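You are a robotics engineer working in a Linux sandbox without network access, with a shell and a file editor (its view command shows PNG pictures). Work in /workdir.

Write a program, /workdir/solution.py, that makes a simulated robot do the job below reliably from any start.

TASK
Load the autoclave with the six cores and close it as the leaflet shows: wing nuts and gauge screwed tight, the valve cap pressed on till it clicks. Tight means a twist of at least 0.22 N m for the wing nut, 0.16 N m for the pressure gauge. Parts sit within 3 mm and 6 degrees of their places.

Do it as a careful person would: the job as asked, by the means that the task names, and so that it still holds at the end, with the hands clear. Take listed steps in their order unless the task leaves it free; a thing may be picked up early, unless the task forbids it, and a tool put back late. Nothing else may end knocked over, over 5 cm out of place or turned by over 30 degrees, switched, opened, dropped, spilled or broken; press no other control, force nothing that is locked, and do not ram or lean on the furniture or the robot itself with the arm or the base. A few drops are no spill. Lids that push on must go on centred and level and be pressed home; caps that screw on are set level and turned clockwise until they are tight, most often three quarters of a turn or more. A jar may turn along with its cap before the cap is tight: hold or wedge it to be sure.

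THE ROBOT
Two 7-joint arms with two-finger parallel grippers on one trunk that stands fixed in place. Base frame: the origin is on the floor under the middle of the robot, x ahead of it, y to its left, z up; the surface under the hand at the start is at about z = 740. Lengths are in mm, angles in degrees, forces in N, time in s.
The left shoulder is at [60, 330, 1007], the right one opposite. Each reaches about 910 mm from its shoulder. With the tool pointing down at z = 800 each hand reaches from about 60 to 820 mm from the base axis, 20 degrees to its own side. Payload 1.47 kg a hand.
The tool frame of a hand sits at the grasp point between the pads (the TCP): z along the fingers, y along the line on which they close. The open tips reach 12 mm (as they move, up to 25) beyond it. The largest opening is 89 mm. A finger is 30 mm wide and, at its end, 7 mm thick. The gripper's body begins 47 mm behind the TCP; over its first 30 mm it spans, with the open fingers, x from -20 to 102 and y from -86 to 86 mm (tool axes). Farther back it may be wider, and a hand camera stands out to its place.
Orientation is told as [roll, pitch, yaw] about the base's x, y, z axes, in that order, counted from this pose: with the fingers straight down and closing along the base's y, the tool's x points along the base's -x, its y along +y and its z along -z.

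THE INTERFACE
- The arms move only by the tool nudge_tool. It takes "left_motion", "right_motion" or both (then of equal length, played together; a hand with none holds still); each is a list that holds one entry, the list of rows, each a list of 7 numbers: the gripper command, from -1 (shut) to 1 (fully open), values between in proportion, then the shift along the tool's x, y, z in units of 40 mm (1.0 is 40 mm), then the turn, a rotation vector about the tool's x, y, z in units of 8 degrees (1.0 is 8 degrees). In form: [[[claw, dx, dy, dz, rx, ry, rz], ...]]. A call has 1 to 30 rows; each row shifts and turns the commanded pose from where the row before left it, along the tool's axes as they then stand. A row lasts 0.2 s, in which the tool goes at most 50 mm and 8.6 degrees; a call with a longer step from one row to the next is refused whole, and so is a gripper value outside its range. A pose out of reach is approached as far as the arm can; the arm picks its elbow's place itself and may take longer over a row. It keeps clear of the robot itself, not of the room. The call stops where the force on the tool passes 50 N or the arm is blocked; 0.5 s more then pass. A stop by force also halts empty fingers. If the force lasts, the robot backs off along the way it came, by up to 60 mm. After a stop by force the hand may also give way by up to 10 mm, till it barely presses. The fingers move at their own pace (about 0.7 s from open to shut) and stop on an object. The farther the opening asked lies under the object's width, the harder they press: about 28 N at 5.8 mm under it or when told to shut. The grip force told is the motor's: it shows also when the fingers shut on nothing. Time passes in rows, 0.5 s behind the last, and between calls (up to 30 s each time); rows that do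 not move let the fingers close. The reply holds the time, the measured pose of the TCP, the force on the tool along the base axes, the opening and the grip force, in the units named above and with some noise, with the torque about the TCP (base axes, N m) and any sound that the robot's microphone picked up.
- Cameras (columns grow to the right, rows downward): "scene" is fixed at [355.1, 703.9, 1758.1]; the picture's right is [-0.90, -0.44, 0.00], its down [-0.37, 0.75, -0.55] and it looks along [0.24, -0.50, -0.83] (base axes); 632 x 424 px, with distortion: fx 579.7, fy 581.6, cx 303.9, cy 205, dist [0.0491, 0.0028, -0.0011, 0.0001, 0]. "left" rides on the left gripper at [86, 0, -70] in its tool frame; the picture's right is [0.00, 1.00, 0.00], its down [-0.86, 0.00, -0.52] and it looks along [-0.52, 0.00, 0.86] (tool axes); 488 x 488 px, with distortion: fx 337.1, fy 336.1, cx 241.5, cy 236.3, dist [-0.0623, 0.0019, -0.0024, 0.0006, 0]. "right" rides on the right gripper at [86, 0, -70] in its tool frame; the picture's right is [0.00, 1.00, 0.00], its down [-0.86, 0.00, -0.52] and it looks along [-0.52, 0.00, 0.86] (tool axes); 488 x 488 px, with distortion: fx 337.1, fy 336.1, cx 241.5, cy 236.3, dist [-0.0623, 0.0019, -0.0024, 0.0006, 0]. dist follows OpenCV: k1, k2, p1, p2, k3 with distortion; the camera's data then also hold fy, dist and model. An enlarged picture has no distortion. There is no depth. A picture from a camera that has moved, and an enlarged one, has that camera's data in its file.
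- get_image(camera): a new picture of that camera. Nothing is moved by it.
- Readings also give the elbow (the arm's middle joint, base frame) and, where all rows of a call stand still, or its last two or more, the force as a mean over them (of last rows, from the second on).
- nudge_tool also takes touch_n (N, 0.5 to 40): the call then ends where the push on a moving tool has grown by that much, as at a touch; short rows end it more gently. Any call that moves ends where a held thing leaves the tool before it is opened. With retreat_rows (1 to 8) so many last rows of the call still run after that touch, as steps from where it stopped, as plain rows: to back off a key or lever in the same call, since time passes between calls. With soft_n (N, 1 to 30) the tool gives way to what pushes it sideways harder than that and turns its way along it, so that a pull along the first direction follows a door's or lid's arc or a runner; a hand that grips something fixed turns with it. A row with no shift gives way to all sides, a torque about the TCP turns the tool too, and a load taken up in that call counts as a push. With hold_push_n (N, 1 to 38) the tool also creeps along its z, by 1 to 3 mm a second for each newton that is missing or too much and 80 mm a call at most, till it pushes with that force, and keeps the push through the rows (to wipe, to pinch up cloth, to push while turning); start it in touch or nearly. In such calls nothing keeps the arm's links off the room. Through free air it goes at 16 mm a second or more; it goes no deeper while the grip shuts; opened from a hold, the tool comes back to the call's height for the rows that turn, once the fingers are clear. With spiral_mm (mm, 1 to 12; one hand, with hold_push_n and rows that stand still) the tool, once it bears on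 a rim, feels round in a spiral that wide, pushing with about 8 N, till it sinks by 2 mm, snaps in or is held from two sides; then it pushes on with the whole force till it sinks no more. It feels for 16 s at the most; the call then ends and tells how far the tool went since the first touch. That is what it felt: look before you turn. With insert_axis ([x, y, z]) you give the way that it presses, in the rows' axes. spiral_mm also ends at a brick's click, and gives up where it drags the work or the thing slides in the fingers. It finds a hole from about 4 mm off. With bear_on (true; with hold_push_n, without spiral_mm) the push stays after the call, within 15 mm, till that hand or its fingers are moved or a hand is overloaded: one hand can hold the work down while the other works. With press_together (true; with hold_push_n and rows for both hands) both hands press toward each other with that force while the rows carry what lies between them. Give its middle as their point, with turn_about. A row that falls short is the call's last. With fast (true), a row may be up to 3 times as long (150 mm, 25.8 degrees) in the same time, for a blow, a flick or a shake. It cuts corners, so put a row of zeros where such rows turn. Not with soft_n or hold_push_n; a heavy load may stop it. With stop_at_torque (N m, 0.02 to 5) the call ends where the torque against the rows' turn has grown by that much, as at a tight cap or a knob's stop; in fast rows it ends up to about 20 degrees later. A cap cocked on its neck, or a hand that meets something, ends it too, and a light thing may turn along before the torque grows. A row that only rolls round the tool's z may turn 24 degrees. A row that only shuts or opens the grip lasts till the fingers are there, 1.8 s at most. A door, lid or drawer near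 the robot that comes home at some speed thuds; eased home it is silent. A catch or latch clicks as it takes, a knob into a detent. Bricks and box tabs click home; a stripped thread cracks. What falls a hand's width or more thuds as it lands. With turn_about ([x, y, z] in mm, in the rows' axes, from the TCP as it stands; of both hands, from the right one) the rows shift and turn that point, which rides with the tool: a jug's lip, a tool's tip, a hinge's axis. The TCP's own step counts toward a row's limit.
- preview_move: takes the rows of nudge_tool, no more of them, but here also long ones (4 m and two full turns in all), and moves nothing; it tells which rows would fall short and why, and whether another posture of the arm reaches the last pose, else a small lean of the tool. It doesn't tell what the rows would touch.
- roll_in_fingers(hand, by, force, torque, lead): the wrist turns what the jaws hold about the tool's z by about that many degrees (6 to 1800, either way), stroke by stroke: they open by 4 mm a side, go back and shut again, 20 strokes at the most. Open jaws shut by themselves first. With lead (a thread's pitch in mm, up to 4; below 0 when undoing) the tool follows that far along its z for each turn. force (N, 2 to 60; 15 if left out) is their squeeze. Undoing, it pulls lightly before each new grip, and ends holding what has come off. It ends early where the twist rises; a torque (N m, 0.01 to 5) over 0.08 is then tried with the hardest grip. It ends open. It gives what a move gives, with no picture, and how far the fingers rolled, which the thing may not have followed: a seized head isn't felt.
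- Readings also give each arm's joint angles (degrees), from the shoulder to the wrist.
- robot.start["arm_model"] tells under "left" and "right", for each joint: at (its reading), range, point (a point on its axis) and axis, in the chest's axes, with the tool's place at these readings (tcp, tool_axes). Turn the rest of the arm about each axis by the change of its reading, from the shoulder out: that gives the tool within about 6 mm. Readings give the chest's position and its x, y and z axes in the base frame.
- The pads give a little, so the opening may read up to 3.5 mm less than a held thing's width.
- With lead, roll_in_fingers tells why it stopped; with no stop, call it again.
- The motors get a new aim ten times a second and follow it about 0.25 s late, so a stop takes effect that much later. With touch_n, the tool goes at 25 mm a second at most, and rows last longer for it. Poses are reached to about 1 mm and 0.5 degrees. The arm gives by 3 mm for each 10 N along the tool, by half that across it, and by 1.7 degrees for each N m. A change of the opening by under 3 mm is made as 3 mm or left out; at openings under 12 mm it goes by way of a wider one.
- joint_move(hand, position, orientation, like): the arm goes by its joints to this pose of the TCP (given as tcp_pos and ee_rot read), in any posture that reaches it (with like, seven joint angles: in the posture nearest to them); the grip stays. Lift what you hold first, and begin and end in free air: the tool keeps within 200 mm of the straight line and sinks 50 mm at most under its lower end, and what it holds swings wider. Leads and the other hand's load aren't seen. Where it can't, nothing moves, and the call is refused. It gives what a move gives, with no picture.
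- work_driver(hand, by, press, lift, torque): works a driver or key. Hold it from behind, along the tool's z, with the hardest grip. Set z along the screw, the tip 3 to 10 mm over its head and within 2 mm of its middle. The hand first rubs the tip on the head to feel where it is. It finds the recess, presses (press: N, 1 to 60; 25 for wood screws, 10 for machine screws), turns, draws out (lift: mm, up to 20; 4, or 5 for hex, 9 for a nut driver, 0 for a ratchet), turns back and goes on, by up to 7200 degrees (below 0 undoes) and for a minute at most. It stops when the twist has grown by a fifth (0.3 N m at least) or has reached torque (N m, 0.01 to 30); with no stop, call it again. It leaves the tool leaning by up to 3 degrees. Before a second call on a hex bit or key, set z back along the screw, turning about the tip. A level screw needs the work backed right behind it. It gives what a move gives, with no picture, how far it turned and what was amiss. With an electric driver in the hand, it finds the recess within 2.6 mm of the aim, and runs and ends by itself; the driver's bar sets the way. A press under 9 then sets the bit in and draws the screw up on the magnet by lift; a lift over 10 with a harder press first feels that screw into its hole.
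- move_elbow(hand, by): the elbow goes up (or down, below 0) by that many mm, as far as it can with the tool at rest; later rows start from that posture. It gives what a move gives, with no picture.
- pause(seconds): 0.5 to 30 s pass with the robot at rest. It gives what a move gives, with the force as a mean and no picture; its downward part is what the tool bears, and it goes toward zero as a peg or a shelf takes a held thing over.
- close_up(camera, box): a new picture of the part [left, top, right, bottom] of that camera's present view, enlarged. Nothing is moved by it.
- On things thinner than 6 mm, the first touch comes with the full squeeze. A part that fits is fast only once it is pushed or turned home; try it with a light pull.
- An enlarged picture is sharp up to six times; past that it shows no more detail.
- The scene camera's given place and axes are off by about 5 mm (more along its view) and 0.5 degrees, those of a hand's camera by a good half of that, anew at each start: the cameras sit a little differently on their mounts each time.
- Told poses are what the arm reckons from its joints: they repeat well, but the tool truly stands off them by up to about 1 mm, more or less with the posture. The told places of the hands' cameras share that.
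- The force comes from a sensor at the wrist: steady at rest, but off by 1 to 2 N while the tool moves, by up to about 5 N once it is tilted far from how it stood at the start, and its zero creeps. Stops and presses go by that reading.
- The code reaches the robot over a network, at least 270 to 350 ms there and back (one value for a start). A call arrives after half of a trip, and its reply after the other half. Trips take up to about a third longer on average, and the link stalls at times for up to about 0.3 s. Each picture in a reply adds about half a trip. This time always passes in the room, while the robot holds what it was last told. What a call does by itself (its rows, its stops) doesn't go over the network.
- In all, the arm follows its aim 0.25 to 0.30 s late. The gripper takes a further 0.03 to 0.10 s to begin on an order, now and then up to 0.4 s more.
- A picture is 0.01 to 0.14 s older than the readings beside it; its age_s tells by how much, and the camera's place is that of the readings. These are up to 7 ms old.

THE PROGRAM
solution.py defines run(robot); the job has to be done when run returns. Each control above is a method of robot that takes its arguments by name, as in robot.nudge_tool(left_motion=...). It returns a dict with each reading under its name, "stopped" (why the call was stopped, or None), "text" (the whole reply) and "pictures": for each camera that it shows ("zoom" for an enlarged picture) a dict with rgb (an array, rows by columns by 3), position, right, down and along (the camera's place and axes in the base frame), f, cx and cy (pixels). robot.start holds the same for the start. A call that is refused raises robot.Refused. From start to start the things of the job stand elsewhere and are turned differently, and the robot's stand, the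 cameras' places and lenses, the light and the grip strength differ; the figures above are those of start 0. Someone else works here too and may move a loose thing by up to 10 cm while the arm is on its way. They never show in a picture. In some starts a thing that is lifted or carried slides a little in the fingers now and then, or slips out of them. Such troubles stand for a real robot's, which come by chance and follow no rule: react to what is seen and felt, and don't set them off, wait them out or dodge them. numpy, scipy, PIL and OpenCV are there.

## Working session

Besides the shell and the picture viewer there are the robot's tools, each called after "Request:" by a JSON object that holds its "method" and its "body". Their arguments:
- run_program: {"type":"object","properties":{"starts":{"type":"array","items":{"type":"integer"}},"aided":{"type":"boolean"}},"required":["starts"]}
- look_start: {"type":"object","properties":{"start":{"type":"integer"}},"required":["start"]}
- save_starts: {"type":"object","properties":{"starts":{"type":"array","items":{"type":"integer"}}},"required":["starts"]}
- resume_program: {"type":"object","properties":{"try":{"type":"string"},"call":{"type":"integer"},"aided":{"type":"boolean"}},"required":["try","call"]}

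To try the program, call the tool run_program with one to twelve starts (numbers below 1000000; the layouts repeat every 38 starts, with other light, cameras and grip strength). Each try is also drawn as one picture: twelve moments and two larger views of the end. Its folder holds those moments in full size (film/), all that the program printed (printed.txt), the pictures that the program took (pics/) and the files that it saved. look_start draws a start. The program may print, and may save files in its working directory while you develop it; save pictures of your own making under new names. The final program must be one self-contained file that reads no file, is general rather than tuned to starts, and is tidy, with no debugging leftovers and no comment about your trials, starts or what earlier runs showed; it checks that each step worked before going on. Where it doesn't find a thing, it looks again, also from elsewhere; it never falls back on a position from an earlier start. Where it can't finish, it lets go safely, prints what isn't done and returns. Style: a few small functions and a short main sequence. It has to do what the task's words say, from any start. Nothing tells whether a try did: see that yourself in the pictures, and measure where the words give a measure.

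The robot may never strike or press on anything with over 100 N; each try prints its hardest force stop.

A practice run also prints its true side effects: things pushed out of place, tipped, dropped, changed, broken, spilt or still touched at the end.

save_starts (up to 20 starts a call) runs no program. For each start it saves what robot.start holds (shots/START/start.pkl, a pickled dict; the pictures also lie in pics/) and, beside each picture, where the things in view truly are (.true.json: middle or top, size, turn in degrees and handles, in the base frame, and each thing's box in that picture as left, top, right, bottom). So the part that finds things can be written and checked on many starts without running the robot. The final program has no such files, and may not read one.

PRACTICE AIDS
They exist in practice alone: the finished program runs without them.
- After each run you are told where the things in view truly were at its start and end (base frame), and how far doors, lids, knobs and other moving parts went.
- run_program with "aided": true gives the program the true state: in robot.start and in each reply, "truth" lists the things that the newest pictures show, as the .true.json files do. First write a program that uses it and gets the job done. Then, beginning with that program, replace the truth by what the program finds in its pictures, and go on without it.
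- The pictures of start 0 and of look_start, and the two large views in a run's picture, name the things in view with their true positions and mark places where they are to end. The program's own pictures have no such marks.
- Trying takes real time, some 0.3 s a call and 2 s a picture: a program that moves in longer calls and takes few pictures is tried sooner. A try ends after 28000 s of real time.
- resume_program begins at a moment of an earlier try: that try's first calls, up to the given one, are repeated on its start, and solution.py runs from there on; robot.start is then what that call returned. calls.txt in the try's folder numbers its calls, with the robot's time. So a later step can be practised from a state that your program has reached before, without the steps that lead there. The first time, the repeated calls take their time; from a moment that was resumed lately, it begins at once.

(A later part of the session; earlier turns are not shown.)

```bash
cd /workdir && cat src/d_fit.py src/g_find.py
```

```text
# ---------------------------------------------------------------- shapes, and fitting them to pictures

def circle(radius, z, at=(0, 0), count=48):
    return polar(radius, np.arange(count) * 360 / count, z) + [at[0], at[1], 0]


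def lathe(*profile, at=(0, 0), count=48):
    return np.vstack([circle(radius, z, at, count) for radius, z in profile])


def block(xs, ys, zs):
    return np.array(list(product(xs, ys, zs)), float)


class Shape:
    """Convex solids, given by their corners, and closed lines that show on them."""

    def __init__(self, solids, rims=()):
        self.solids, self.rims = list(solids), list(rims)
        self.faces = [np.unique(ConvexHull(solid).equations.round(4), axis=0) for solid in self.solids]
        self.corners = np.vstack(self.solids)
        self.middle = (self.corners.min(0) + self.corners.max(0)) / 2
        self.radius = np.linalg.norm(self.corners - self.middle, axis=1).max()

    def hides(self, eye, points, margin):
        hidden = np.zeros(len(points), bool)
        for faces in self.faces:
            near = faces[:, :3] @ eye + faces[:, 3] - margin
            far = points @ faces[:, :3].T + faces[:, 3] - margin
            cut = near / np.where(np.abs(near - far) < 1e-9, 1e-9, near - far)
            enters = np.where((near > 0) & (far <= 0), cut, 0).max(1)
            leaves = np.where((near <= 0) & (far > 0), cut, 1).min(1)
            hidden |= ~((near > 0) & (far > 0)).any(1) & (enters < leaves)
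        return hidden

    def outline(self, view, frame):
        """Visible edge points in the shape's own axes, and the edges' normals in the picture."""
        loops = [solid[cv2.convexHull(view.project(apply(frame, solid)).astype(np.float32), returnPoints=False)[:, 0]]
                 for solid in self.solids] + self.rims
        points, normals = [], []
        for loop in loops:
            loop = np.vstack([loop, loop[:1]])
            steps = np.diff(view.project(apply(frame, loop)), axis=0)
            lengths = np.linalg.norm(steps, axis=1) + 1e-9
            run = np.append(0, np.cumsum(lengths))
            marks = np.arange(2, run[-1], max(4, run[-1] / 250))
            index = np.searchsorted(run, marks) - 1
            points.append(loop[index] + np.diff(loop, axis=0)[index] * ((marks - run[index]) / lengths[index])[:, None])
            normals.append(steps[index, ::-1] * [1, -1] / lengths[index, None])
        points, normals = np.vstack(points), np.vstack(normals)
        placed = apply(frame, points)
        pixels = view.project(placed)
        shown = ((pixels > 3) & (pixels < np.array(view.rgb.shape[1::-1]) - 4)).all(1)
        for shape, where, margin in [(self, frame, -0.15)] + [(*blocker, 0.8) for blocker in view.blockers]:
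            back = inverse(where)
            shown &= ~shape.hides(apply(back, view.camera[:3, 3]), apply(back, placed), margin)
        return points[shown], normals[shown]


def nearest_edges(image, pixels, normals, reach):
    """Offset along each normal of the best edge within reach, and whether there is one."""
    offsets = np.arange(-np.ceil(reach) - 1, np.ceil(reach) + 1.1, 0.5)
    grid = (pixels[:, None] + offsets[:, None] * normals[:, None]).astype(np.float32)
    profile = cv2.remap(image, grid[..., 0], grid[..., 1], cv2.INTER_LINEAR, borderMode=cv2.BORDER_REPLICATE)
    slope = np.linalg.norm(np.atleast_3d(profile[:, 2:] - profile[:, :-2]), axis=2)
    before, here, after = slope[:, :-2], slope[:, 1:-1], slope[:, 2:]
    peaks = here * (here > before) * (here >= after) * (here > 2.5) * np.exp(-(offsets[2:-2] / reach) ** 2)
    best = np.arange(len(pixels)), peaks.argmax(1)
    bend = np.minimum(before[best] - 2 * here[best] + after[best], -1e-6)
    return offsets[2:-2][best[1]] + 0.25 * (before[best] - after[best]) / bend, peaks[best] > 0


def nudged(frame, change, centre=np.zeros(3), axes=np.eye(3)):
    """The frame shifted, and turned about one of its points, along the given axes."""
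    point = apply(frame, centre)
    return pose(point + axes @ change[:3], turn(axes @ change[3:6])) @ pose(-point) @ frame


def fit(views, shape, frame, spread, reach=3.0, axes=np.eye(3), arm=None):
    """Moves the shape onto the edges in the views; with an arm, that hand's camera mount is fitted too.

    Spread is how far the pose may be off (x, y, z and turns about them), reach how far edges are sought, in mm.
    Returns the pose and the share of the outline that lies on edges.
    """
    spread = np.array(list(spread) + [3, 3, 3, 0.3, 0.3, 0.3] * (arm is not None), float)
    change, share = np.zeros(len(spread)), 0.0

    def place(values):
        if arm:
            arm.mount = pose(values[6:9], turn(values[9:]))
        return nudged(frame, values, shape.middle, axes)

    for scope in np.geomspace(reach, 0.3, 9):
        where, found, total = place(change), [], 0
        for view in views:
            points, normals = shape.outline(view, where)
            total += len(points)
            if len(points):
                scale = view.scale(apply(where, shape.middle))
                pixels = view.project(apply(where, points))
                offset, seen = nearest_edges(view.rgb, pixels, normals, max(2, scope * scale))
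                goal = (pixels * normals).sum(1) + offset
                found.append((view, points[seen], normals[seen], goal[seen], max(0.7, 0.12 * scale, scope * scale / 3)))
        if total < 20:
            return frame, 0.0

        def misses(values):
            where = place(values)
            return np.concatenate([((view.project(apply(where, points)) * normals).sum(1) - goal) / width
                                   for view, points, normals, goal, width in found])

        miss = misses(change)
        slopes = np.column_stack([(misses(change + step) - miss) / 0.01 for step in 0.01 * np.eye(len(change))])
        for _ in range(3):
            weighted = slopes.T * (0.25 / (1 + miss ** 2))
            step = np.linalg.solve(weighted @ slopes + np.diag(spread ** -2), -weighted @ miss - change / spread ** 2)
            change, miss = change + step, miss + slopes @ step
        share = np.sum(np.abs(miss) < 1.5) / total
    return place(change), share


def match(view, kind, point, reach):
    """Resting poses of a kind within reach of the point, each with how well it suits the colours, the best first."""
    cell, size = 1 + (reach > 150 or kind.shape.radius > 50), kind.shape.radius
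    half, eye = int((1.2 * size + 12) / cell), view.camera[:3, 3]
    span, middle = half + reach // cell, np.append(point[:2], TABLE + kind.level)
    seen = {colour: view.plan(colour, middle - [span * cell, span * cell, 0], (2 * span + 1,) * 2, cell)
            for colour in set(kind.colours)}
    found = []
    for rest in kind.rests[::3 if reach > 150 and len(kind.rests) > 12 else 1]:
        frame = pose(np.append(point[:2] - apply(rest, kind.shape.middle)[:2], TABLE)) @ rest
        layers = sorted(zip([apply(frame, solid) for solid in kind.shape.solids], kind.colours), key=lambda layer: layer[0][:, 2].max())
        stencil = np.full((2 * half + 1,) * 2, BARE, np.uint8)
        for corners, colour in layers + [(apply(frame, hole), BARE) for hole in kind.holes]:
            fill(stencil, (eye + (corners - eye) * (middle[2] - eye[2]) / (corners[:, 2:] - eye[2]) - middle) / cell + half, colour)
        score = weights = 0
        for colour, image in seen.items():
            inside = (stencil == colour).astype(np.float32)
            if inside.sum() * cell ** 2 > 40:
                band = cv2.dilate(inside, disc(6 / cell)) - inside
                weight = inside.sum() ** 0.5
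                score = score + weight * cv2.matchTemplate(image, inside / inside.sum() - band / band.sum(), cv2.TM_CCORR)
                weights += weight
        score /= weights
        for peak in np.argwhere((score > 0.3) & (score == cv2.dilate(score, disc(14 / cell)))):
            found.append((score[tuple(peak)], pose([*(peak * cell - reach // cell * cell), 0]) @ frame))
    return sorted(found, key=lambda entry: -entry[0])


def trace(views, kind, spots):
    """Resting poses of a kind on these spots, those first whose outline meets the most edges. Colours play no part."""
    found, shifts = [], spots - spots.mean(0)
    for rest in kind.rests:
        frame, shares = pose(spots.mean(0) - apply(rest, kind.shape.middle) * [1, 1, 0]) @ rest, 0
        for view in views:
            points, normals = kind.shape.outline(view, frame)
            seen = [nearest_edges(view.rgb, view.project(point + shifts), np.tile(normal, (len(spots), 1)), 1.5 * view.scale(point))[1]
                    for point, normal in zip(apply(frame, points), normals)]
            shares = shares + np.mean(seen, axis=0)
        found += [(shares[index], pose(shifts[index]) @ frame) for index in np.argsort(-shares)[:12]]
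    return [frame for _, frame in sorted(found, key=lambda entry: -entry[0])]


# ---------------------------------------------------------------- looking

def middle(kind, frame):
    return apply(frame, kind.shape.middle)


def choose_view(bench, arm, point, distance, wrists, tilt, leans=(0, 12, -12, 25, -25, 38)):
    """The first viewpoint, by lean and wrist angle, that the arm reaches and from which nothing hides the point."""
    frames = np.array([viewpoint(arm, point, distance + extra, wrist, tilt, lean)
                       for extra in (0, 50) for lean in leans for wrist in wrists])
    merit = np.minimum(arm.solve(frames)[1], 3) - 0.01 * np.arange(len(frames))
    if bench.pot is not None:
        merit += np.minimum(0, gaps(bench.relief(14, SKY), frames, hand_points(89)) - 12) / 3
        eyes, around = (frames @ CAMERA)[:, :3, 3], circle(12, 4, count=12) + point
        for shape, frame in bench.things():
            merit -= [20 * shape.hides(apply(inverse(frame), eye), apply(inverse(frame), around), 0).mean() for eye in eyes]
    return frames[merit.argmax()]


def watch(bench, arm, point, distance, radius=None, wrists=(180, 130, 230, 85, 275), tilt=31, **options):
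    """Takes the open hand to a viewpoint and returns the view; with the usual tilt it looks straight down."""
    arm.opening = 89
    glide(bench, arm, choose_view(bench, arm, point, distance, wrists, tilt, **options))
    arm.move(rest=1)
    return snap(arm, point, radius, bench.things())


def look_from_afar(bench, arm, frame, point=None, radius=None):
    """The view from a pose high over the bench, in a list that is empty if the arm can't go there."""
    bench.use(arm)
    if not arm.travel(frame):
        return []
    arm.grip(89)
    return [snap(arm, point, radius, bench.things())]


def survey(bench, wander=0):
    """Looks down on the whole bench anew, from places that lie up to so far off the usual ones."""
    views = []
    for arm in bench.arms:
        for x, y in ((400, 430), (640, 450), (800, 200), (600, 130), (410, 130)):
            point = np.array([x, y * arm.side, TABLE]) + polar(wander, bench.dice.uniform(0, 360))
            views += look_from_afar(bench, arm, choose_view(bench, arm, point, 380, (180, 130, 230), 31))
    bench.forget()
    bench.views = views
    for view in views:
        bench.note(view)


def find_pot(bench):
    """Finds the pot, and fits each camera's mount by looking at it from all round."""
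    for attempt in range(3):
        survey(bench, 50 * attempt)
        matches = sorted([(score, frame, view) for view in bench.views for score, frame in match(view, FLANGE, view.camera[:3, 3], 200)],
                         key=lambda entry: -entry[0])
        fits = [fit([view], POT, frame, (10, 10, 0.1, 0.1, 0.1, 5), 15) for _, frame, view in matches[:10]]
        pot, share = max(fits, key=lambda entry: entry[1], default=(None, 0))
        log("pot", share, pot is not None and desc(pot))  #D
        if share > 0.5:
            break
    else:
        raise Lost("the pot is not to be seen")
    for arm in bench.arms[::-1]:
        views = []
        for distance, wrist, tilt in ((250, 70, 19), (230, 120, 0), (220, 180, 40), (300, 180, 12), (230, 240, 0), (250, 290, 19)):
            frame = choose_view(bench, arm, pot[:3, 3], distance, [wrist], tilt)
            views += look_from_afar(bench, arm, frame, pot[:3, 3], 120)
        pot, share = fit(views, POT, pot, (5, 5, 0.01, 0.05, 0.05, 5), 8, arm=arm)
        log("calibrated", arm.name, desc(pot), share, desc(arm.mount))  #D
    bench.pot = pot


def guesses(bench, kind, count):
    """Where the survey shows something like this kind of part, the likeliest first; then where it shows anything."""
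    matches = [(score, middle(kind, frame)) for view in bench.views for score, frame in match(view, kind, view.camera[:3, 3], 290)]
    matches.sort(key=lambda entry: 0.4 * under(bench.bulky, entry[1]) - entry[0])
    taken = heights(bench.things())
    loose = cv2.morphologyEx(np.uint8((bench.ground > BOARD) & ~bench.bulky & (taken == TABLE)), cv2.MORPH_OPEN, disc(2))
    patches = [CORNER + [row, column, 0] for column, row in cv2.connectedComponentsWithStats(loose)[3][1:]]
    patches.sort(key=lambda point: np.linalg.norm(point - bench.pot[:3, 3]))
    points, known = [], [point for owner, point in bench.spent if owner in (kind, None)]
    for limit, candidates in ((count, [point for _, point in matches]), (2 * count, patches)):
        for point in candidates:
            new = all(np.linalg.norm((point - other)[:2]) > 25 + kind.shape.radius / 2 for other in known + points)
            if new and len(points) < limit and bench.within(point) and under(taken, point) < TABLE + 40:
                points.append(point)
    return points


def best_fit(views, kind, frames, enough, least=0):
    """The best fit from these resting poses, unless a clearly better one has the part tipped or propped up."""
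    def level(starts):
        return max((fit(views, kind.shape, start, (3, 3, 3, 0.3, 0.3, 12), 5) for start in starts), key=lambda entry: entry[1])

    frame, share = level(frames)
    if not kind.round:
        frame, share = level([nudged(frame, [0, 0, 0, 0, 0, by], kind.shape.middle) for by in (0, -4, 4, -8, 8)])
    if share > enough:
        return frame, share
    changes = [np.zeros(6), *(15 * np.eye(6)[3:5]), *(-15 * np.eye(6)[3:5]), 8 * np.eye(6)[2]]
    fits = [fit(views, kind.shape, nudged(start, change, kind.shape.middle), (3, 3, 4, 12, 12, 12), 5)
            for start in frames[:2] + [frame] for change in changes]
    log("    level", desc(frame), share, "loose", [round(float(x[1]), 2) for x in fits])  #D
    return max([(frame, share)] + [entry for entry in fits if entry[1] > max(share + 0.08, least)], key=lambda entry: entry[1])


def inspect(bench, kind, point):
    """Looks closely for a part round the point; returns its pose, or None."""
    def merit(entry):
        spot = middle(kind, entry[1])
        off = np.linalg.norm((spot - point)[:2])
        return entry[0] + 0.2 * (off < 22) - off / 400 - 0.3 * under(bench.bulky, spot)

    for _ in range(2):
        arm = bench.nearest(point)
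        above = watch(bench, arm, np.append(point[:2], TABLE), 240)
        if bench.doubt:
            bench.renew(above, point)
        bench.note(above)
        matches = [entry for entry in match(above, kind, point, 130) if bench.within(middle(kind, entry[1]))]
        if not matches:
            log("inspect", kind.name, point, "nothing")  #D
            drawn(above, name="none_" + kind.name)  #D
            return None
        score, frame = max(matches, key=merit)
        log("inspect", kind.name, point, "score", round(score, 2), desc(frame))  #D
        point, before = middle(kind, frame), point
        if np.linalg.norm((point - before)[:2]) < 50:
            break
    frames = [frame for rating, frame in matches if rating > score - 0.2 and np.linalg.norm(middle(kind, frame) - point) < 20]
    views = [above, watch(bench, arm, point, 170 + kind.shape.radius, kind.shape.radius + 25, (120, 240, 180, 80, 280), -4)]
    bench.note(views[1])
    frame, share = best_fit(views, kind, frames[:10], 0.8)
    log("  fit", desc(frame), round(share, 2))  #D
    drawn(views[1], (kind.shape, frame), name="look_" + kind.name)  #D
    return frame if share > max(0.45, 1.15 - score) else None


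def find(bench, kind, near=None):
    """The pose of a loose part of this kind. It is sought near the given point first."""
    for attempt in range(4):
        if attempt:
            survey(bench, 40 * attempt)
        for point in [near] * (near is not None and attempt == 0) + guesses(bench, kind, 3 + attempt):
            frame = inspect(bench, kind, point)
            if frame is not None:
                return frame
            bench.spent.append((kind, point))
    raise Lost(f"no loose {kind.name} is to be seen")


def refit_pot(bench, arm, *blockers):
    """Sees where exactly the pot stands, as reckoned from the arm's present posture."""
    view = snap(arm, bench.pot[:3, 3], 100, list(blockers) + bench.things()[2:])
    pot, share = fit([view], POT, bench.pot, (1, 1, 0.3, 0.05, 0.05, 0.3), 2.5)
    log("  pot", desc(pot), round(share, 2))  #D
    if share > 0.35:
        bench.pot = pot
```

```bash
cd /workdir && cat src/e_parts.py src/f_room.py; cat t26.py
```

```text
# ---------------------------------------------------------------- the parts; each stands on z = 0 as it is to be fitted

STUDS = [polar(66, 45 + 90 * k) for k in range(4)]
RINGS = [polar(28.1, 120 * k) for k in range(3)]
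VALVE = polar(36, 0)
WING = [(6.5, 2.2), (12, 2.8), (18.9, 12), (18.9, 18.8), (17.3, 21.5), (12, 21.9), (10.4, 20.3), (6.5, 12)]
ROUND = range(0, 360, 15)


def fingers(width):
    half, tip = width / 2, tip_reach(width)
    solids = [block((-15, 15), (half, half + 7), (tip - 41, tip)),
              block((-8.5, 8.5), (half, half + 13.5), (tip - 41, tip - 9.5)),
              np.vstack([block((-14, 14), (half, half + 24), [tip - 41]), block((-14, 14), (0, half + 52), [tip - 70])])]
    return Shape(solids + [solid * [1, -1, 1] for solid in solids])


def ring_lines(z, places=RINGS):
    return [circle(radius, z + rise, at) for at in places for radius, rise in ((15, 3.2), (15.8, 3.9), (16.6, 3.9), (17.4, 3.2))]


def standing(period=1, step=15):
    return [spin(yaw) for yaw in range(0, period, step)]


def lying(height, period=360, step=15, tip=(90, 0, 0)):
    return [spin(yaw) @ pose([0, 0, height], turn(tip)) for yaw in range(0, period, step)]


class Grip:
    """Ways to hold a part such that the jaws close on a line of it, as tool poses in the part's axes.

    The least share of the line has to be between the pads. A shallow grip is taken with the finger tips on the bench,
    and serves only to set the part down another way.
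    """

    def __init__(self, line, width, yaws, tilts, shifts, depths, axes=np.eye(3), least=0.35, shallow=False):
        self.line, self.width, self.least, self.shallow = np.linspace(*np.array(line, float), 25), width, least, shallow
        self.tools = np.array([pose(self.line[12], axes @ pointing(yaw, tilt)) @ pose([shift, 0, depth - tip_reach(width)])
                               for yaw, tilt, shift, depth in product(yaws, tilts, shifts, depths)])

    def bite(self, tools):
        """The share of the line that lies well between the pads."""
        local = (self.line - tools[:, None, :3, 3]) @ tools[:, :3, :3]
        inside = (np.abs(local[..., 0]) < 13) & (local[..., 2] < tip_reach(self.width) - 1)
        return inside.mean(1)


class Kind:
    """A sort of part: its shape and colours, how it may lie about, and how it may be held.

    The hand may have to let it go as much as drop over its seat; a touch less than slack over the seat means that it is in.
    """

    def __init__(self, name, shape, colours, level, rests, turns, grips, holes=(), drop=2.5, slack=3):
        self.name, self.shape, self.colours, self.level, self.rests = name, shape, colours, level, rests
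        self.turns, self.round = np.array([spin(yaw) for yaw in turns]), turns is ROUND
        self.grips, self.holes, self.drop, self.slack = grips, holes, drop, slack


def axis(top, bottom, at=(0, 0)):
    return [(*at, top), (*at, bottom)]


POT = Shape([lathe((78, -12), (78, -0.5), (77.5, 0), count=96)]
            + [lathe((3.8, 0), (3.8, 32.2), (2.9, 33.4), at=at, count=16) for at in STUDS],
            [circle(77.75, -0.2, count=96), circle(48.2, 3, count=96)] + [circle(2.9, 33.4, at, 16) for at in STUDS])
WALL = Shape([np.vstack([polar(radius, [15 * k, 15 * k + 15], z) for radius in radii for z in (-100, top)])
              for k in range(24) for radii, top in (((48.4, 51), 3), ((51, 78), 0))] + POT.solids[1:])
FOOT = Shape([block((-85, 85), (-85, 85), (-100, -84)), block((-10, 16), (-110, 110), (-100, -91)),
              block((85, 500), (-59, -43), (-100, -82)), lathe((49, -100), (49, -80))])

RING = Shape([lathe((17.4, 0), (17.4, 3.2))], ring_lines(0, [(0, 0)]))

FLANGE = Kind("pot", Shape(POT.solids[:1]), [GREY], 100, [pose([0, 0, 100])], [0], [])
LEANS = (-20, -10, 0, 10, 20, 30)
ASKEW = tuple(side * tilt for side in (-1, 1) for tilt in (32, 45, 55, 70, 90, 110, 125, 140))
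CARRIER = Kind("carrier", Shape([lathe((46.6, 0), (46.6, 4), count=72), lathe((7, 4), (7, 33.6), (6.5, 34.1), count=24),
                                 lathe((4, 34), (4, 76.6), (2.5, 78.1), count=16)], ring_lines(4) + [circle(2.5, 78.1, count=16)]),
               [GREY] * 3, 4, standing(120), (0, 120, 240), [Grip(axis(76, 50), 8, range(0, 120, 15), LEANS, [0], [10])],
               slack=9)
SHELF = Kind("shelf", Shape([lathe((46.6, 0), (46.6, 3), count=72), lathe((7.5, 3), (7.5, 27.2), (7, 28), count=24)],
                            ring_lines(3) + [circle(4.7, 28, count=24)]),
             [BRASS] * 2, 3, standing(120), (0, 120, 240), [Grip(axis(28, 12), 15, range(0, 120, 15), LEANS, [0], [6])],
             slack=9)
CORE = Kind("core", Shape([lathe((13, 0), (14.1, 1.1), (14.1, 22.9), (13, 24))], [circle(13.05, 24), circle(14.1, 22.9)]),
            [GREY], 14, standing() + lying(14, 180, 30), ROUND,
            [Grip(axis(23.5, 11), 28, [0], (-16, -10, 0, 10, 16, 25), (-11, -6, 0, 6, 11), (0.5, 8)),
             Grip(axis(23.5, 16.5), 28, [0], (-10, -5, 0, 5, 10), (-11.5, -6, 6, 11.5), [0.5]),
             Grip(axis(23, 1), 28, [0], ASKEW, [0], [6])], drop=15.5, slack=1.8)
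CORE.turns = np.vstack([CORE.turns, pose(24 * UP, turn([180, 0, 0])) @ CORE.turns])
SEAL = Kind("seal", Shape([lathe((58, 0), (59, 1), (59, 7), (58, 8), count=96)], [circle(52.3, 8, count=96)]),
            [RED], 5, standing(), ROUND, [Grip(axis(8, 0, (0, 54.3)), 9, (0, 180), (-8, 0, 8), [0], [2.5]),
                                          Grip(axis(8, 0, (0, 54.3)), 9, (0, 180), (25, 40, 55), [11], [4], shallow=True)],
            holes=[circle(52, 5)], drop=6, slack=6)
LID = Kind("lid", Shape([lathe((60.4, 0), (60.4, 6), count=96), lathe((11, 6), (11, 32), count=24),
                         lathe((5, 32), (5, 39), (3.8, 41), count=16), lathe((7, 6), (7, 11), at=VALVE, count=16),
                         lathe((3, 11), (3, 26), at=VALVE, count=12)]
                        + [lathe((11.5, 0), (11.5, 6), at=at, count=24) for at in STUDS],
                        [circle(4.8, 6, at, 24) for at in STUDS]),
           [GREY] * 3 + [BRASS] * 2 + [GREY] * 4, 6, standing(360, 10), [0], [Grip(axis(32, 12), 22, ROUND, LEANS, [0], [7])], slack=8)
WASHER = Kind("washer", Shape([lathe((9.9, 0), (10.6, 0.7), (10.6, 4.3), (9.9, 5))],
                              [circle(4.45, 4.3, count=24), circle(5.15, 5, count=24), circle(9.9, 5), circle(10.6, 4.3)]),
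              [GREY], 18, [pose([0, 0, 15]), np.eye(4)], ROUND, [Grip(axis(5, -4), 21, [0], (-10, 0, 10, 20), (-6, 0, 6), [5])],
              holes=[circle(4.3, 5)], drop=12, slack=12)
NUT = Kind("wing nut", Shape([lathe((7.4, 0), (8, 0.6), (8, 11.4), (7.4, 12), count=32)]
                             + [np.array([(side * x, y, z) for x, z in WING for y in (-2, 2)]) for side in (-1, 1)]),
           [BRASS] * 3, 9, lying(8) + standing(180) + lying(12.7, tip=(120, 0, 0)) + lying(21.9, 180, tip=(180, 0, 0)), (0, 180),
           [Grip(axis(18.8, 12), 37.8, [90], (-15, 0, 15, -153, 153) + ASKEW, (-11, -7, 0, 7, 11), (4, 9)),
            Grip([(-12, 0, 11), (12, 0, 11)], 22, (0, 180), range(-30, 31, 10), [0], [6], turn([90, 0, 0]), least=0.9)]
           + [Grip(axis(18.8, 12), 37.5, (90, 270), (-6, 0, 6), (-9, -4, 4, 9), [6],
                   turn([0, 0, roll]) @ turn([90, 0, 0]), least=0.8, shallow=True) for roll in (-8.5, 8.5)],
           holes=[circle(4, 12)], drop=1.5, slack=3.5)
GAUGE = Kind("gauge", Shape([lathe((10, 0), (10.5, 0.5), (10.5, 12.5), (5, 15), count=32), lathe((4.5, 15), (4.5, 22), count=16),
                             apply(pose([0, 0, 46], turn([90, 0, 0])), lathe((23.5, -11), (25, -9.5), (25, 9.5), (23.5, 11)))]),
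             [BRASS, BRASS, GREY], 16, lying(11) + lying(10, tip=(0, 71, 0)) + standing(180), (0, 180),
             [Grip([(0, -9.5, 46), (0, 9.5, 46)], 50, [90], (-20, 0, 20) + ASKEW, (-6, 0, 6), [10], turn([0, roll, 0]))
              for roll in (0, -18, 18, -36, 36)]
             + [Grip(axis(52, 40), 22, [0], (-71, -50, -35, 35, 50, 71), [0], [12], least=0.9)], drop=0.5, slack=2.3)
CAP = Kind("valve cap", Shape([lathe((11, 0), (11, 14)), lathe((11, 14), (11, 24), (9, 26))], [circle(9, 26)]),
           [GREY, RED], 20, standing() + lying(11, 360, 30) + lying(26, 360, 120, (180, 0, 0)), ROUND,
           [Grip(axis(24, 8), 22, [0], (-30, -20, -10, 0, 10, 20, 30, 45), (-7, 0, 7), (0, 5)), Grip(axis(24, 2), 22, [0], ASKEW, [0], [6])],
           slack=4)
ANY_TURN = np.array(standing(360, 7))
KINDS = [CARRIER, SHELF, CORE, SEAL, LID, WASHER, NUT, GAUGE, CAP]  #D


# ---------------------------------------------------------------- the bench, and keeping clear of what is on it

CORNER, CELLS = np.array([150, -750, TABLE]), (950, 1500)
BOARD, CLUTTER, SKY = TABLE + 8, TABLE + 26, TABLE + 78


def lattice(xs, ys, zs):
    return block(*[np.linspace(*span, int(abs(span[1] - span[0]) / 7) + 2) if np.ndim(span) else [span]
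                   for span in (xs, ys, zs)])


def hand_points(*widths):
    """Points on the outside of the hand at these openings, in the tool's axes."""
    parts = [lattice((-22, 22), (0, 52), -47), lattice((22, 102), (0, 24), -55), lattice((-57, -22), (0, 38), -75)]
    for width in widths:
        half, tip = width / 2, tip_reach(width)
        parts += [lattice((-15, 15), (half, half + 7), (tip - 40, tip)), lattice((-8.5, 8.5), half + 13.5, (tip - 40, tip - 9.5))]
        for back in np.arange(40, 70, 3):
            wide = 12.5 if back < 51 else 6.5
            parts.append(lattice((-wide, wide), half + np.interp(back, [40, 49, 56.5, 65, 70], [14, 25, 33.5, 50, 55]), tip - back))
    return np.vstack(parts + [part * [1, -1, 1] for part in parts] + [lathe(*[(48, z) for z in range(-290, -89, 20)], count=16)])


def heights(things):
    """A map of how high these things stand, a cell to the mm."""
    image = np.full(CELLS, TABLE, np.float32)
    for solid in sorted((apply(frame, solid) for shape, frame in things for solid in shape.solids), key=lambda s: s[:, 2].max()):
        fill(image, solid - CORNER, solid[:, 2].max())
    return image


def under(image, points):
    """What a map holds below each point."""
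    cells = np.clip(np.round(points[..., :2] - CORNER[:2]).astype(int), 0, np.array(CELLS) - 1)
    return image[cells[..., 0], cells[..., 1]]


def gaps(relief, frames, points):
    """For each pose, how far the points could still sink."""
    frames = np.reshape(frames, (-1, 4, 4))
    placed = points @ frames[:, :3, :3].transpose(0, 2, 1) + frames[:, None, :3, 3]
    return (placed[..., 2] - under(relief, placed)).min(1)


class Bench:
    """What is known of the bench: the pot, what is fitted to it, and where other things lie."""

    def __init__(self, robot):
        self.robot, self.arms = robot, [Arm(robot, "left"), Arm(robot, "right")]
        self.pot, self.fitted, self.working = None, [], self.arms[1]
        self.dice, self.doubt, self.relays, self.near = np.random.default_rng(0), 0, 0, None
        self.forget()

    def forget(self):
        self.views, self.spent, self.ground = [], [], np.full(CELLS, CLUTTER, np.float32)
        self.roof, self.bulky, self.top = np.full(CELLS, SKY, np.float32), np.zeros(CELLS, bool), np.ones(CELLS, bool)

    def things(self):
        if self.pot is None:
            return []
        return [(WALL, self.pot), (FOOT, self.pot)] + [(shape, self.pot @ frame) for shape, frame in self.fitted]

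    def note(self, view):
        """Marks what a view shows to be bare bench or board, and the bench's edges. Large patches left are leaflet or wall.

        The roof is how high things can stand at most, since the bench was seen through the air over them.
        """
        for level in (60, 45, 30):
            through = sum(view.plan(colour, CORNER + level * UP, CELLS) for colour in (BARE, WOOD)) > 0.6
            self.roof[through & (self.roof > TABLE + level)] = TABLE + level
        self.ground[(view.plan(WOOD, CORNER, CELLS) > 0.6) & (self.ground > BOARD)] = BOARD
        self.ground[view.plan(BARE, CORNER, CELLS) > 0.6] = TABLE
        rows, columns = (np.flatnonzero(share >= 0.4 * share.max()) for share in map((self.ground <= BOARD).mean, (1, 0)))
        self.top[:] = False
        self.top[rows[0]:, columns[0]:columns[-1]] = True
        covered = np.uint8((self.ground > BOARD) & (heights(self.things()) == TABLE))
        covered = cv2.morphologyEx(covered, cv2.MORPH_CLOSE, np.ones((9, 9)))
        dense = cv2.blur(np.float32(covered), (260, 100)) > 0.88
        self.bulky = (cv2.dilate(np.uint8(dense), np.ones((100, 260))) & covered) > 0

    def renew(self, view, point):
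        """Marks anew what a view shows round a point, since things may have come to lie there."""
        around = heights([(Shape([lathe((120, 0), (120, 1))]), pose([*point[:2], TABLE]))]) > TABLE
        self.ground[around & (sum(view.plan(colour, CORNER, CELLS) for colour in (GREY, BRASS, RED)) > 0.6)] = CLUTTER

    def cleared(self, shape, frame):
        """The map without this part."""
        own = (cv2.dilate(heights([(shape, frame)]), disc(5)) > TABLE) & (self.ground > BOARD)
        return np.where(own, np.float32(TABLE if apply(frame, shape.corners)[:, 2].min() < TABLE + 5 else BOARD), self.ground)

    def relief(self, margin, floor=TABLE, without=None):
        """How high things stand, grown sideways by a margin. The leaflet and the wall rise steeply behind the pot."""
        ground = np.where(self.top.any(1, keepdims=True), self.cleared(*without) if without else self.ground, np.float32(TABLE))
        ground = cv2.morphologyEx(ground, cv2.MORPH_OPEN, disc(2))
        behind = int(self.pot[0, 3] + 150 - CORNER[0])
        ground[behind:] = np.maximum(ground[behind:], TABLE + 1.5 * np.cumsum((self.bulky & (ground > BOARD))[behind:], axis=0))
        return np.maximum(floor, cv2.dilate(np.maximum(ground, heights(self.things())), disc(margin)))

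    def lowest_way(self):
        """What a load has to pass over; it is carried low so that it can't fall far."""
        taken = (self.ground > BOARD) & self.top.any(1, keepdims=True)
        return self.relief(14, cv2.dilate(np.where(taken, self.roof, np.float32(TABLE + 30)), disc(14)))

    def room(self, without):
        """A map of how far it is to the nearest thing or edge."""
        return cv2.distanceTransform(np.uint8((self.relief(1, without=without) == TABLE) & self.top), cv2.DIST_L2, 5)

    def within(self, point):
        """Whether a point is over the bench and not too far off for the arms."""
        return under(self.top, point) and np.linalg.norm((point - self.nearest(point).shoulder)[:2]) < 920

    def nearest(self, point):
        return min(self.arms, key=lambda arm: np.linalg.norm(arm.shoulder - point))

    def use(self, arm):
        """Parks the other arm, if it was at work."""
        other, self.working = self.working, arm
        if other is not arm:
            other.park()


def steadied(path):
    """A path for a load: low, not swinging back toward the bench's edge and, for a nearly upright hand, not tilting."""
    least = path[[0, -1], :3, 3].min(0)
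    path[:, 0, 3], path[1:-1, 2, 3] = np.maximum(path[:, 0, 3], least[0]), least[2]
    if path[[0, -1], 2, 2].max() < -0.89:
        ups = np.linspace(path[0, 2, :3], path[-1, 2, :3], len(path))
        path[:, :3, :3] = path[:, :3, :3] @ turn(np.degrees(np.cross(ups, path[:, 2, :3])))
    return path


def glide(bench, arm, goal, load=np.zeros((0, 3))):
    """Takes the hand, with the points of its load, over everything to the goal or to just above it."""
    bench.use(arm)
    relief = bench.lowest_way() if len(load) else bench.relief(14, SKY)
    points = np.vstack([hand_points(*np.linspace(0, max(arm.opening, arm.width), 3)), load])
    last = arm.drawn_in([raised(goal, max(0, 12 - gaps(relief, goal, points)[0]))])
    for prepare, bend in ((arm.unwind, 42), (arm.unwind, 60), (arm.park, 60)):
        if bend > 42 or len(arm.arc(last[0])) > 4:
            prepare()
        path = steadied(arm.arc(goal)) if len(load) else arm.arc(goal)
        for _ in range(2):
            level = path[:, 2, 3] + np.maximum(0, 12 - gaps(relief, path, points))
            level = np.maximum.reduce([level, np.append(level[1:], 0), np.append(0, level[:-1])])
            path[:, 2, 3] = np.minimum(np.maximum.accumulate(level), np.maximum.accumulate(level[::-1])[::-1])
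            path = arm.drawn_in(path, bend)
        if not arm.move(*path, *last, step=45, twist=8.4):
            return
        show(arm, f"BLOCKED {arm.joints}")  #D
        if arm.stopped:
            break
    raise Trouble("the hand's move was cut short")
"""stray search on dumps: t26.py pattern [kind]"""
from off import *
import glob
K={k.name:k for k in KINDS}
core.log=lambda *a:0
def rebuilt(path):
    D=pickle.load(open(path,'rb'));b=Bench(Rb);b.pot=D['pot'];b.fitted=[(K[n].shape,f) for n,f in D['fitted']];a=b.arms[0];a.width=88.8;V=[]
    for d in D['views']:
        a.pose=d['hand'];c=d['camera']
        v=View(dict(rgb=d['rgb'],position=c[:3,3],right=c[:3,0],down=c[:3,1],along=c[:3,2],f=d['f'],cx=d['c'][0],cy=d['c'][1]),a)
        v.rgb=d['rgb'].astype(np.float32);V.append(v)
    return D,b,V
NAME={'core':'core','washer':'washer','wing nut':'nut','valve cap':'cap','gauge':'gauge'}
if __name__=='__main__':
  ims=[]
  for path in sorted(glob.glob('runs/051_start%s/stray_*%s.pkl'%(sys.argv[1],sys.argv[2]))):
    D,b,V=rebuilt(path);kind=K[sys.argv[3] if len(sys.argv)>3 else D['kind']];t=time.time()
    shape,seat=[e for e in b.fitted if e[0].radius>45][-1];top=b.pot@seat
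    spots=block(range(-75,76,3),range(-75,76,3),[0])+top[:3,3]
    spots[:,2]=under(cv2.dilate(heights(b.things()),disc(6)),spots)
    spots=spots[(np.abs(spots[:,2]-top[2,3]+3)<10)&(np.linalg.norm((spots-top[:3,3])[:,:2],axis=1)<76)]
    C=trace(V,kind,spots);t1=time.time()-t
    H=heights(b.things())
    F=[fit(V,kind.shape,f,(3,3,3,3,3,12),3) for f in C[:30]]
    def through(f):
        seen=[]
        for view in V:
            view.blockers=view.blockers[:1]+[e for e in b.things() if e[0] is not shape]
            points,normals=shape.outline(view,top);placed=apply(top,points);view.blockers=view.blockers[:1]
            behind=kind.shape.hides(apply(inverse(f),view.camera[:3,3]),apply(inverse(f),placed),-1)
            if behind.any(): seen+=list(nearest_edges(view.rgb,view.project(placed[behind]),normals[behind],2)[1])
        return np.mean(seen) if seen else 0,len(seen)
    F=[(f,s-(gaps(H,f,kind.shape.corners)[0]<-6)-0.5*through(f)[0]-.15*(slant(f)>150)) for f,s in F]
    i=int(np.argmax([f[1] for f in F]));fr,sh=F[i];print('thr %.2f %d'%through(fr),end=' ')
    T=[x for x in D['truth'] if NAME[kind.name] in x['name'] and np.linalg.norm(np.array(x['centre'])[:2]-b.pot[:2,3])<90]
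    d=min([np.linalg.norm(np.array(x['centre'])-middle(kind,fr)) for x in T],default=-1)
    print(path[9:],len(spots),f'{t1:.0f}s {time.time()-t:.0f}s rank',i,'share',round(F[i][1],2),'->',round(sh,2),desc(inverse(b.pot)@fr),'off %.1f'%d,'gap %.0f'%gaps(H,fr,kind.shape.corners)[0],flush=True)
    im=V[1].rgb.astype(np.uint8).copy()
    for u in V[1].project(apply(fr,kind.shape.outline(V[1],fr)[0])): cv2.circle(im,tuple(np.round(u).astype(int).tolist()),2,(0,255,0),-1)
    cv2.imwrite('v/s_%s_%s.jpg'%(path.split('/')[1][9:],path.split('_')[-2]+kind.name[:2]),im[...,::-1])
```

```bash
cd /workdir && cat src/c_view.py src/x_dev.py src/y9.py src/y17.py off.py
```

```text
# ---------------------------------------------------------------- pictures

CAMERA = pose([86, 0, -70], np.array([[0, 1, 0], [-0.857, 0, -0.515], [-0.515, 0, 0.857]]).T)
GREY, BRASS, RED, BARE, WOOD = range(5)


def ramp(values, low, high):
    return np.clip((values - low) / (high - low), 0, 1)


def fill(image, corners, value):
    """Paints the convex hull of the corners, which are given as row and column."""
    cv2.fillConvexPoly(image, cv2.convexHull(np.round(16 * corners[:, 1::-1]).astype(np.int32)), float(value), shift=4)


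def disc(radius):
    return cv2.getStructuringElement(cv2.MORPH_ELLIPSE, (2 * int(radius) + 1,) * 2)


class View:
    """An undistorted picture from a hand's camera, with the things that may hide others in it."""

    def __init__(self, picture, arm, blockers=()):
        u, _, v = np.linalg.svd(np.column_stack([picture["right"], picture["down"], picture["along"]]))
        self.arm, self.told = arm, pose(picture["position"], u @ v)
        self.focal, self.centre = picture["f"], np.array([picture["cx"], picture["cy"]])
        self.rgb = cv2.GaussianBlur(picture["rgb"].astype(np.float32), (0, 0), 0.8)
        self.blockers = [(fingers(arm.width), arm.pose), *blockers]
        self.colours = self.sort_colours()

    @property
    def camera(self):
        return self.told @ self.arm.mount

    def rebase(self, frame):
        """From now on the view is reckoned in the axes of this frame."""
        self.told = inverse(frame) @ self.told
        self.blockers = [(shape, inverse(frame) @ where) for shape, where in self.blockers]

    def scale(self, point):
        """Pixels to the mm at this point."""
        return self.focal / max(20, apply(inverse(self.camera), point)[2])

    def project(self, points):
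        local = apply(inverse(self.camera), points)
        return self.centre + self.focal * local[..., :2] / np.maximum(local[..., 2:], 1)

    def sort_colours(self):
        """How surely each pixel is grey, brass, red, bare bench or wood. The blue bench gives the colour cast."""
        red, green, blue = np.log(self.rgb + 8).transpose(2, 0, 1)
        hues = np.dstack([red - blue, green - (red + blue) / 2])
        if self.arm.tint is None:
            self.arm.tint = np.median(hues[hues[..., 0] <= np.percentile(hues[..., 0], 50)], axis=0)
        warmth, yellow = (hues - self.arm.tint).transpose(2, 0, 1)
        bare, warm = ramp(warmth, 0.21, 0.13), ramp(warmth, 0.42, 0.56)
        brass, red = warm * ramp(yellow, 0.045, 0.085), warm * ramp(yellow, -0.06, -0.14)
        shown = np.ones(warmth.shape, np.float32)
        for shape, frame in self.blockers:
            for solid in shape.solids:
                fill(shown, self.project(apply(frame, solid))[:, ::-1], 0)
        return np.dstack([1 - bare - warm, brass, red, bare, warm - brass - red]) * cv2.erode(shown, disc(4))[..., None]

    def plan(self, colour, corner, size, cell=1):
        """A colour as it lies on a level grid whose rows run along x from the corner."""
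        steps = self.camera[:3, :3].T @ np.column_stack([[0, cell, 0], [cell, 0, 0], corner - self.camera[:3, 3]])
        lens = np.array([[self.focal, 0, self.centre[0]], [0, self.focal, self.centre[1]], [0, 0, 1]])
        return cv2.warpPerspective(self.colours[..., colour].astype(np.float32), lens @ steps, size[::-1],
                                   flags=cv2.INTER_LINEAR | cv2.WARP_INVERSE_MAP)


def snap(arm, point=None, radius=None, blockers=()):
    """A picture from the hand's camera, enlarged round a point if one is given."""
    box = [0, 0, 488, 488]
    if radius:
        x, y, depth = apply(inverse(arm.pose @ CAMERA @ arm.mount), point)
        half = np.clip(337 * radius / depth, 41, 243)
        u, v = np.clip([241.5 + 337 * x / depth, 236.3 + 337 * y / depth], half, 487 - half)
        box = [int(edge) for edge in (u - half, v - half, u + half, v + half)]
    return View(arm.robot.close_up(camera=arm.name, box=box)["pictures"]["zoom"], arm, blockers)


def viewpoint(arm, point, distance, wrist, tilt, lean=0):
    """The tool pose that centres the point in the camera, leaning away from the shoulder by so many degrees."""
    bearing = heading(point - arm.shoulder)
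    axes = turn(polar(lean, bearing - 90)) @ pointing(bearing + wrist, tilt)
    return pose(point - axes @ apply(CAMERA, [0, 0, distance]), axes)


import pickle,os,glob,json,time
EMPTY=False;LOG=open('log.txt','w');SHOT=[0];ROB=[None]
np.set_printoptions(precision=2,suppress=True,linewidth=200)
def log(*a): print(f'{ROB[0].n if ROB[0] else 0:4d}',*[round(x,2) if isinstance(x,float) else x for x in a],file=LOG,flush=True)
def desc(T):
    return f"[{T[0,3]:.1f} {T[1,3]:.1f} {T[2,3]:.1f} sl{slant(T):.1f}@{heading(T[:3,2]):.0f} hx{heading(T[:3,0]):.1f}]"
def show(a,t=''):
    log(t,a.name,desc(a.pose),'err',a.pose[:3,3]-a.aim[:3,3],'w',a.width,'F',a.force,'T',a.torque,*[l[:300].replace("the force on the tool changed by as much as was asked; the commanded pose now lies on the row's line, as far along as the tool got",'TOUCH') for l in a.text.split('\n') if not l.startswith(('left_','right_','chest','left joints','right joints','stops so far'))])
class Counted:
    """counts calls, keeps the last reply"""
    def __init__(s,robot):
        s.r=robot;s.n=0;s.start=dict(robot.start);s.Refused=robot.Refused;s.last=robot.start;ROB[0]=s
        if 'arm_model' not in s.start: s.start['arm_model']=pickle.load(open('/workdir/shots/0/start.pkl','rb'))['arm_model']
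    def __getattr__(s,k):
        def f(**kw):
            s.n+=1;r=getattr(s.r,k)(**kw);s.last=r
            for l in r['text'].split('\n'):
                if any(w in l for w in ('sound','heard','thud','click','crack','left the','slip')): log('   !!',l[:200])
            return r
        return f
def drawn(v,*sf,name=None):
    im=v.rgb.astype(np.uint8).copy()
    for s,f in sf:
        for u in v.project(apply(f,s.outline(v,f)[0])): cv2.circle(im,tuple(np.round(u*16).astype(int).tolist()),12,(0,255,0),-1,cv2.LINE_AA,4)
    n=f'{ROB[0].n:04d}_{name}'.replace(' ','');cv2.putText(im,n,(5,22),0,.7,(255,255,0),2)
    cv2.imwrite(n+'.jpg',im[...,::-1])
def truths(robot,*names):
    for t in robot.last.get('truth',[]):
        if not names or any(n in t['name'] for n in names): log('   truth',t['name'],t['centre'],t['yaw'],t['tilt'],t['foot_top_z'])
def keep(bench,name='bench'):
    """state for resumed experiments"""
    pickle.dump(dict(pot=bench.pot,fitted=[([k.name for k in KINDS if k.shape is s][0],f) for s,f in bench.fitted],ground=bench.ground.astype(np.uint16),bulky=bench.bulky,top=bench.top,roof=bench.roof.astype(np.uint16),working=bench.working.name,
        arms=[(a.mount,a.tint,a.opening,a.aim) for a in bench.arms]),open(f'{name}{ROB[0].n}.pkl','wb'))
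def restore(bench,path):
    D=pickle.load(open(path,'rb'));bench.pot=D['pot'];bench.fitted=[({k.name:k for k in KINDS}[n].shape,f) for n,f in D['fitted']]
    bench.ground=D['ground'].astype(np.float32);bench.bulky=D['bulky'];bench.top=D.get('top',bench.top);bench.roof=D.get('roof',bench.roof).astype(np.float32);bench.working=[a for a in bench.arms if a.name==D['working']][0]
    for a,x in zip(bench.arms,D['arms']): a.mount,a.tint,a.opening,a.aim=x


whole=run
def run(robot):
    whole(Counted(robot))


def dump(bench, kind, tag):
    shape, seat = [entry for entry in bench.fitted if entry[0].radius > 45][-1]
    point = apply(bench.pot @ seat, 20 * UP)
    views = [watch(bench, bench.working, point, 230, 95, (180, 130, 230, 100, 260), leans=leans) for leans in ((16, 26, 8), (-7, 0, -14))]
    truth = bench.robot.last.get('truth')
    pickle.dump(dict(kind=kind.name, truth=truth, pot=bench.pot, fitted=[([k.name for k in KINDS if k.shape is s][0], f) for s, f in bench.fitted],
                     views=[dict(rgb=v.rgb.astype(np.float16), camera=v.camera, f=v.focal, c=v.centre, hand=v.blockers[0][1]) for v in views]),
                open(f'stray_{bench.robot.n:04d}_{tag}.pkl', 'wb'))
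    for i, v in enumerate(views): drawn(v, name=f'stray{i}_{tag}')


def spill(bench, kind, seats, rng, spread):
    near = None
    for _ in range(4):
        frame = find(bench, kind, near)
        arm, grip, held, goals = take(bench, kind, frame, seats)
        arm.move(raised(arm.aim, 25), step=10)
        _, goal, rise = landing([bench.relief(m) for m in (2, 5)], arm, grip, held, seats, kind.drop + 20)
        if goals is not seats: goal = pose(seats[0, :3, 3] - apply(arm.pose @ held, kind.shape.middle) + 20 * UP) @ arm.pose @ held
        glide(bench, arm, pose([*rng.uniform(-spread, spread, 2), 0]) @ goal @ inverse(held), apply(held, kind.shape.corners))
        arm.grip(arm.width + 12)
        arm.move(rest=5)
        let_go(arm)
        log('SPILT', kind.name)
        keep(bench)
        return


def run(robot):
    bench = Bench(Counted(robot))
    rng = np.random.default_rng(int(abs(robot.start['left_tcp_pos'][0] * 1000 + robot.start['right_tcp_pos'][1] * 10)))
    find_pot(bench)
    mode = rng.integers(4)
    log('MODE', mode)
    try:
        if mode < 2:
            tray, level = persist(install, bench, CARRIER, pose(-80 * UP) @ CARRIER.turns), 4
            if mode:
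                tray, level = persist(install, bench, SHELF, pose([*tray[:2, 3], -46]) @ SHELF.turns), 3
            count = rng.integers(3)
            for ring in RINGS[:count]:
                dump(bench, CORE, 'none')
                persist(install, bench, CORE, pose(ring + level * UP) @ ANY_TURN, tray)
            dump(bench, CORE, 'none')
            spill(bench, CORE, bench.pot @ tray @ pose(RINGS[count] + level * UP) @ ANY_TURN, rng, 6)
            dump(bench, CORE, 'core')
        else:
            persist(install, bench, SEAL, ANY_TURN)
            persist(install, bench, LID, pose(8 * UP) @ spin(-90) @ LID.turns)
            persist(install, bench, WASHER, pose(STUDS[0] + 14 * UP) @ ANY_TURN)
            dump(bench, WASHER, 'none')
            for kind, angle in zip((WASHER, NUT, CAP, GAUGE), rng.permutation([0, 90, 180, -45])):
                spill(bench, kind, bench.pot @ pose(polar(36, angle, 20)) @ ANY_TURN, rng, 6)
                dump(bench, kind, kind.name.split()[-1])
    except (Trouble, Lost, TypeError) as e:
        log("TROUBLE", e)
        let_go(bench.working)
    bench.working.park()
"""offline: bench from a pickle"""
import os,sys,time,pickle,core
from core import *
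np.set_printoptions(precision=1,suppress=True,linewidth=200)
def desc(T): return f"[{T[0,3]:.0f} {T[1,3]:.0f} {T[2,3]:.0f} sl{slant(T):.0f}@{heading(T[:3,2]):.0f} hx{heading(T[:3,0]):.0f}]"
core.log=print;core.desc=desc;core.show=lambda *a:0
class Rb: start=pickle.load(open('/workdir/shots/0/start.pkl','rb'));Refused=Exception
def load(path):
    bench=Bench(Rb);D=pickle.load(open(path,'rb'));bench.pot=D['pot'];bench.fitted=[({k.name:k for k in KINDS}[n].shape,f) for n,f in D['fitted']]
    bench.ground=D['ground'].astype(np.float32);bench.bulky=D['bulky'];bench.top=D.get('top',bench.top);bench.roof=D.get('roof',bench.roof).astype(np.float32);bench.working=[a for a in bench.arms if a.name==D['working']][0]
    for a,x in zip(bench.arms,D['arms']): a.mount,a.tint,a.opening,a.aim=x;a.pose=a.aim
    return bench
def picture(relief,path='v/a.png',marks=()):
    im=cv2.applyColorMap(np.uint8(np.clip((relief-TABLE)*2.2,0,255)),cv2.COLORMAP_JET)
    for m in marks: cv2.circle(im,(int(m[1]-CORNER[1]),int(m[0]-CORNER[0])),5,(255,255,255),-1)
    cv2.imwrite(path,cv2.resize(im[::-1,::-1],None,fx=.6,fy=.6))
```

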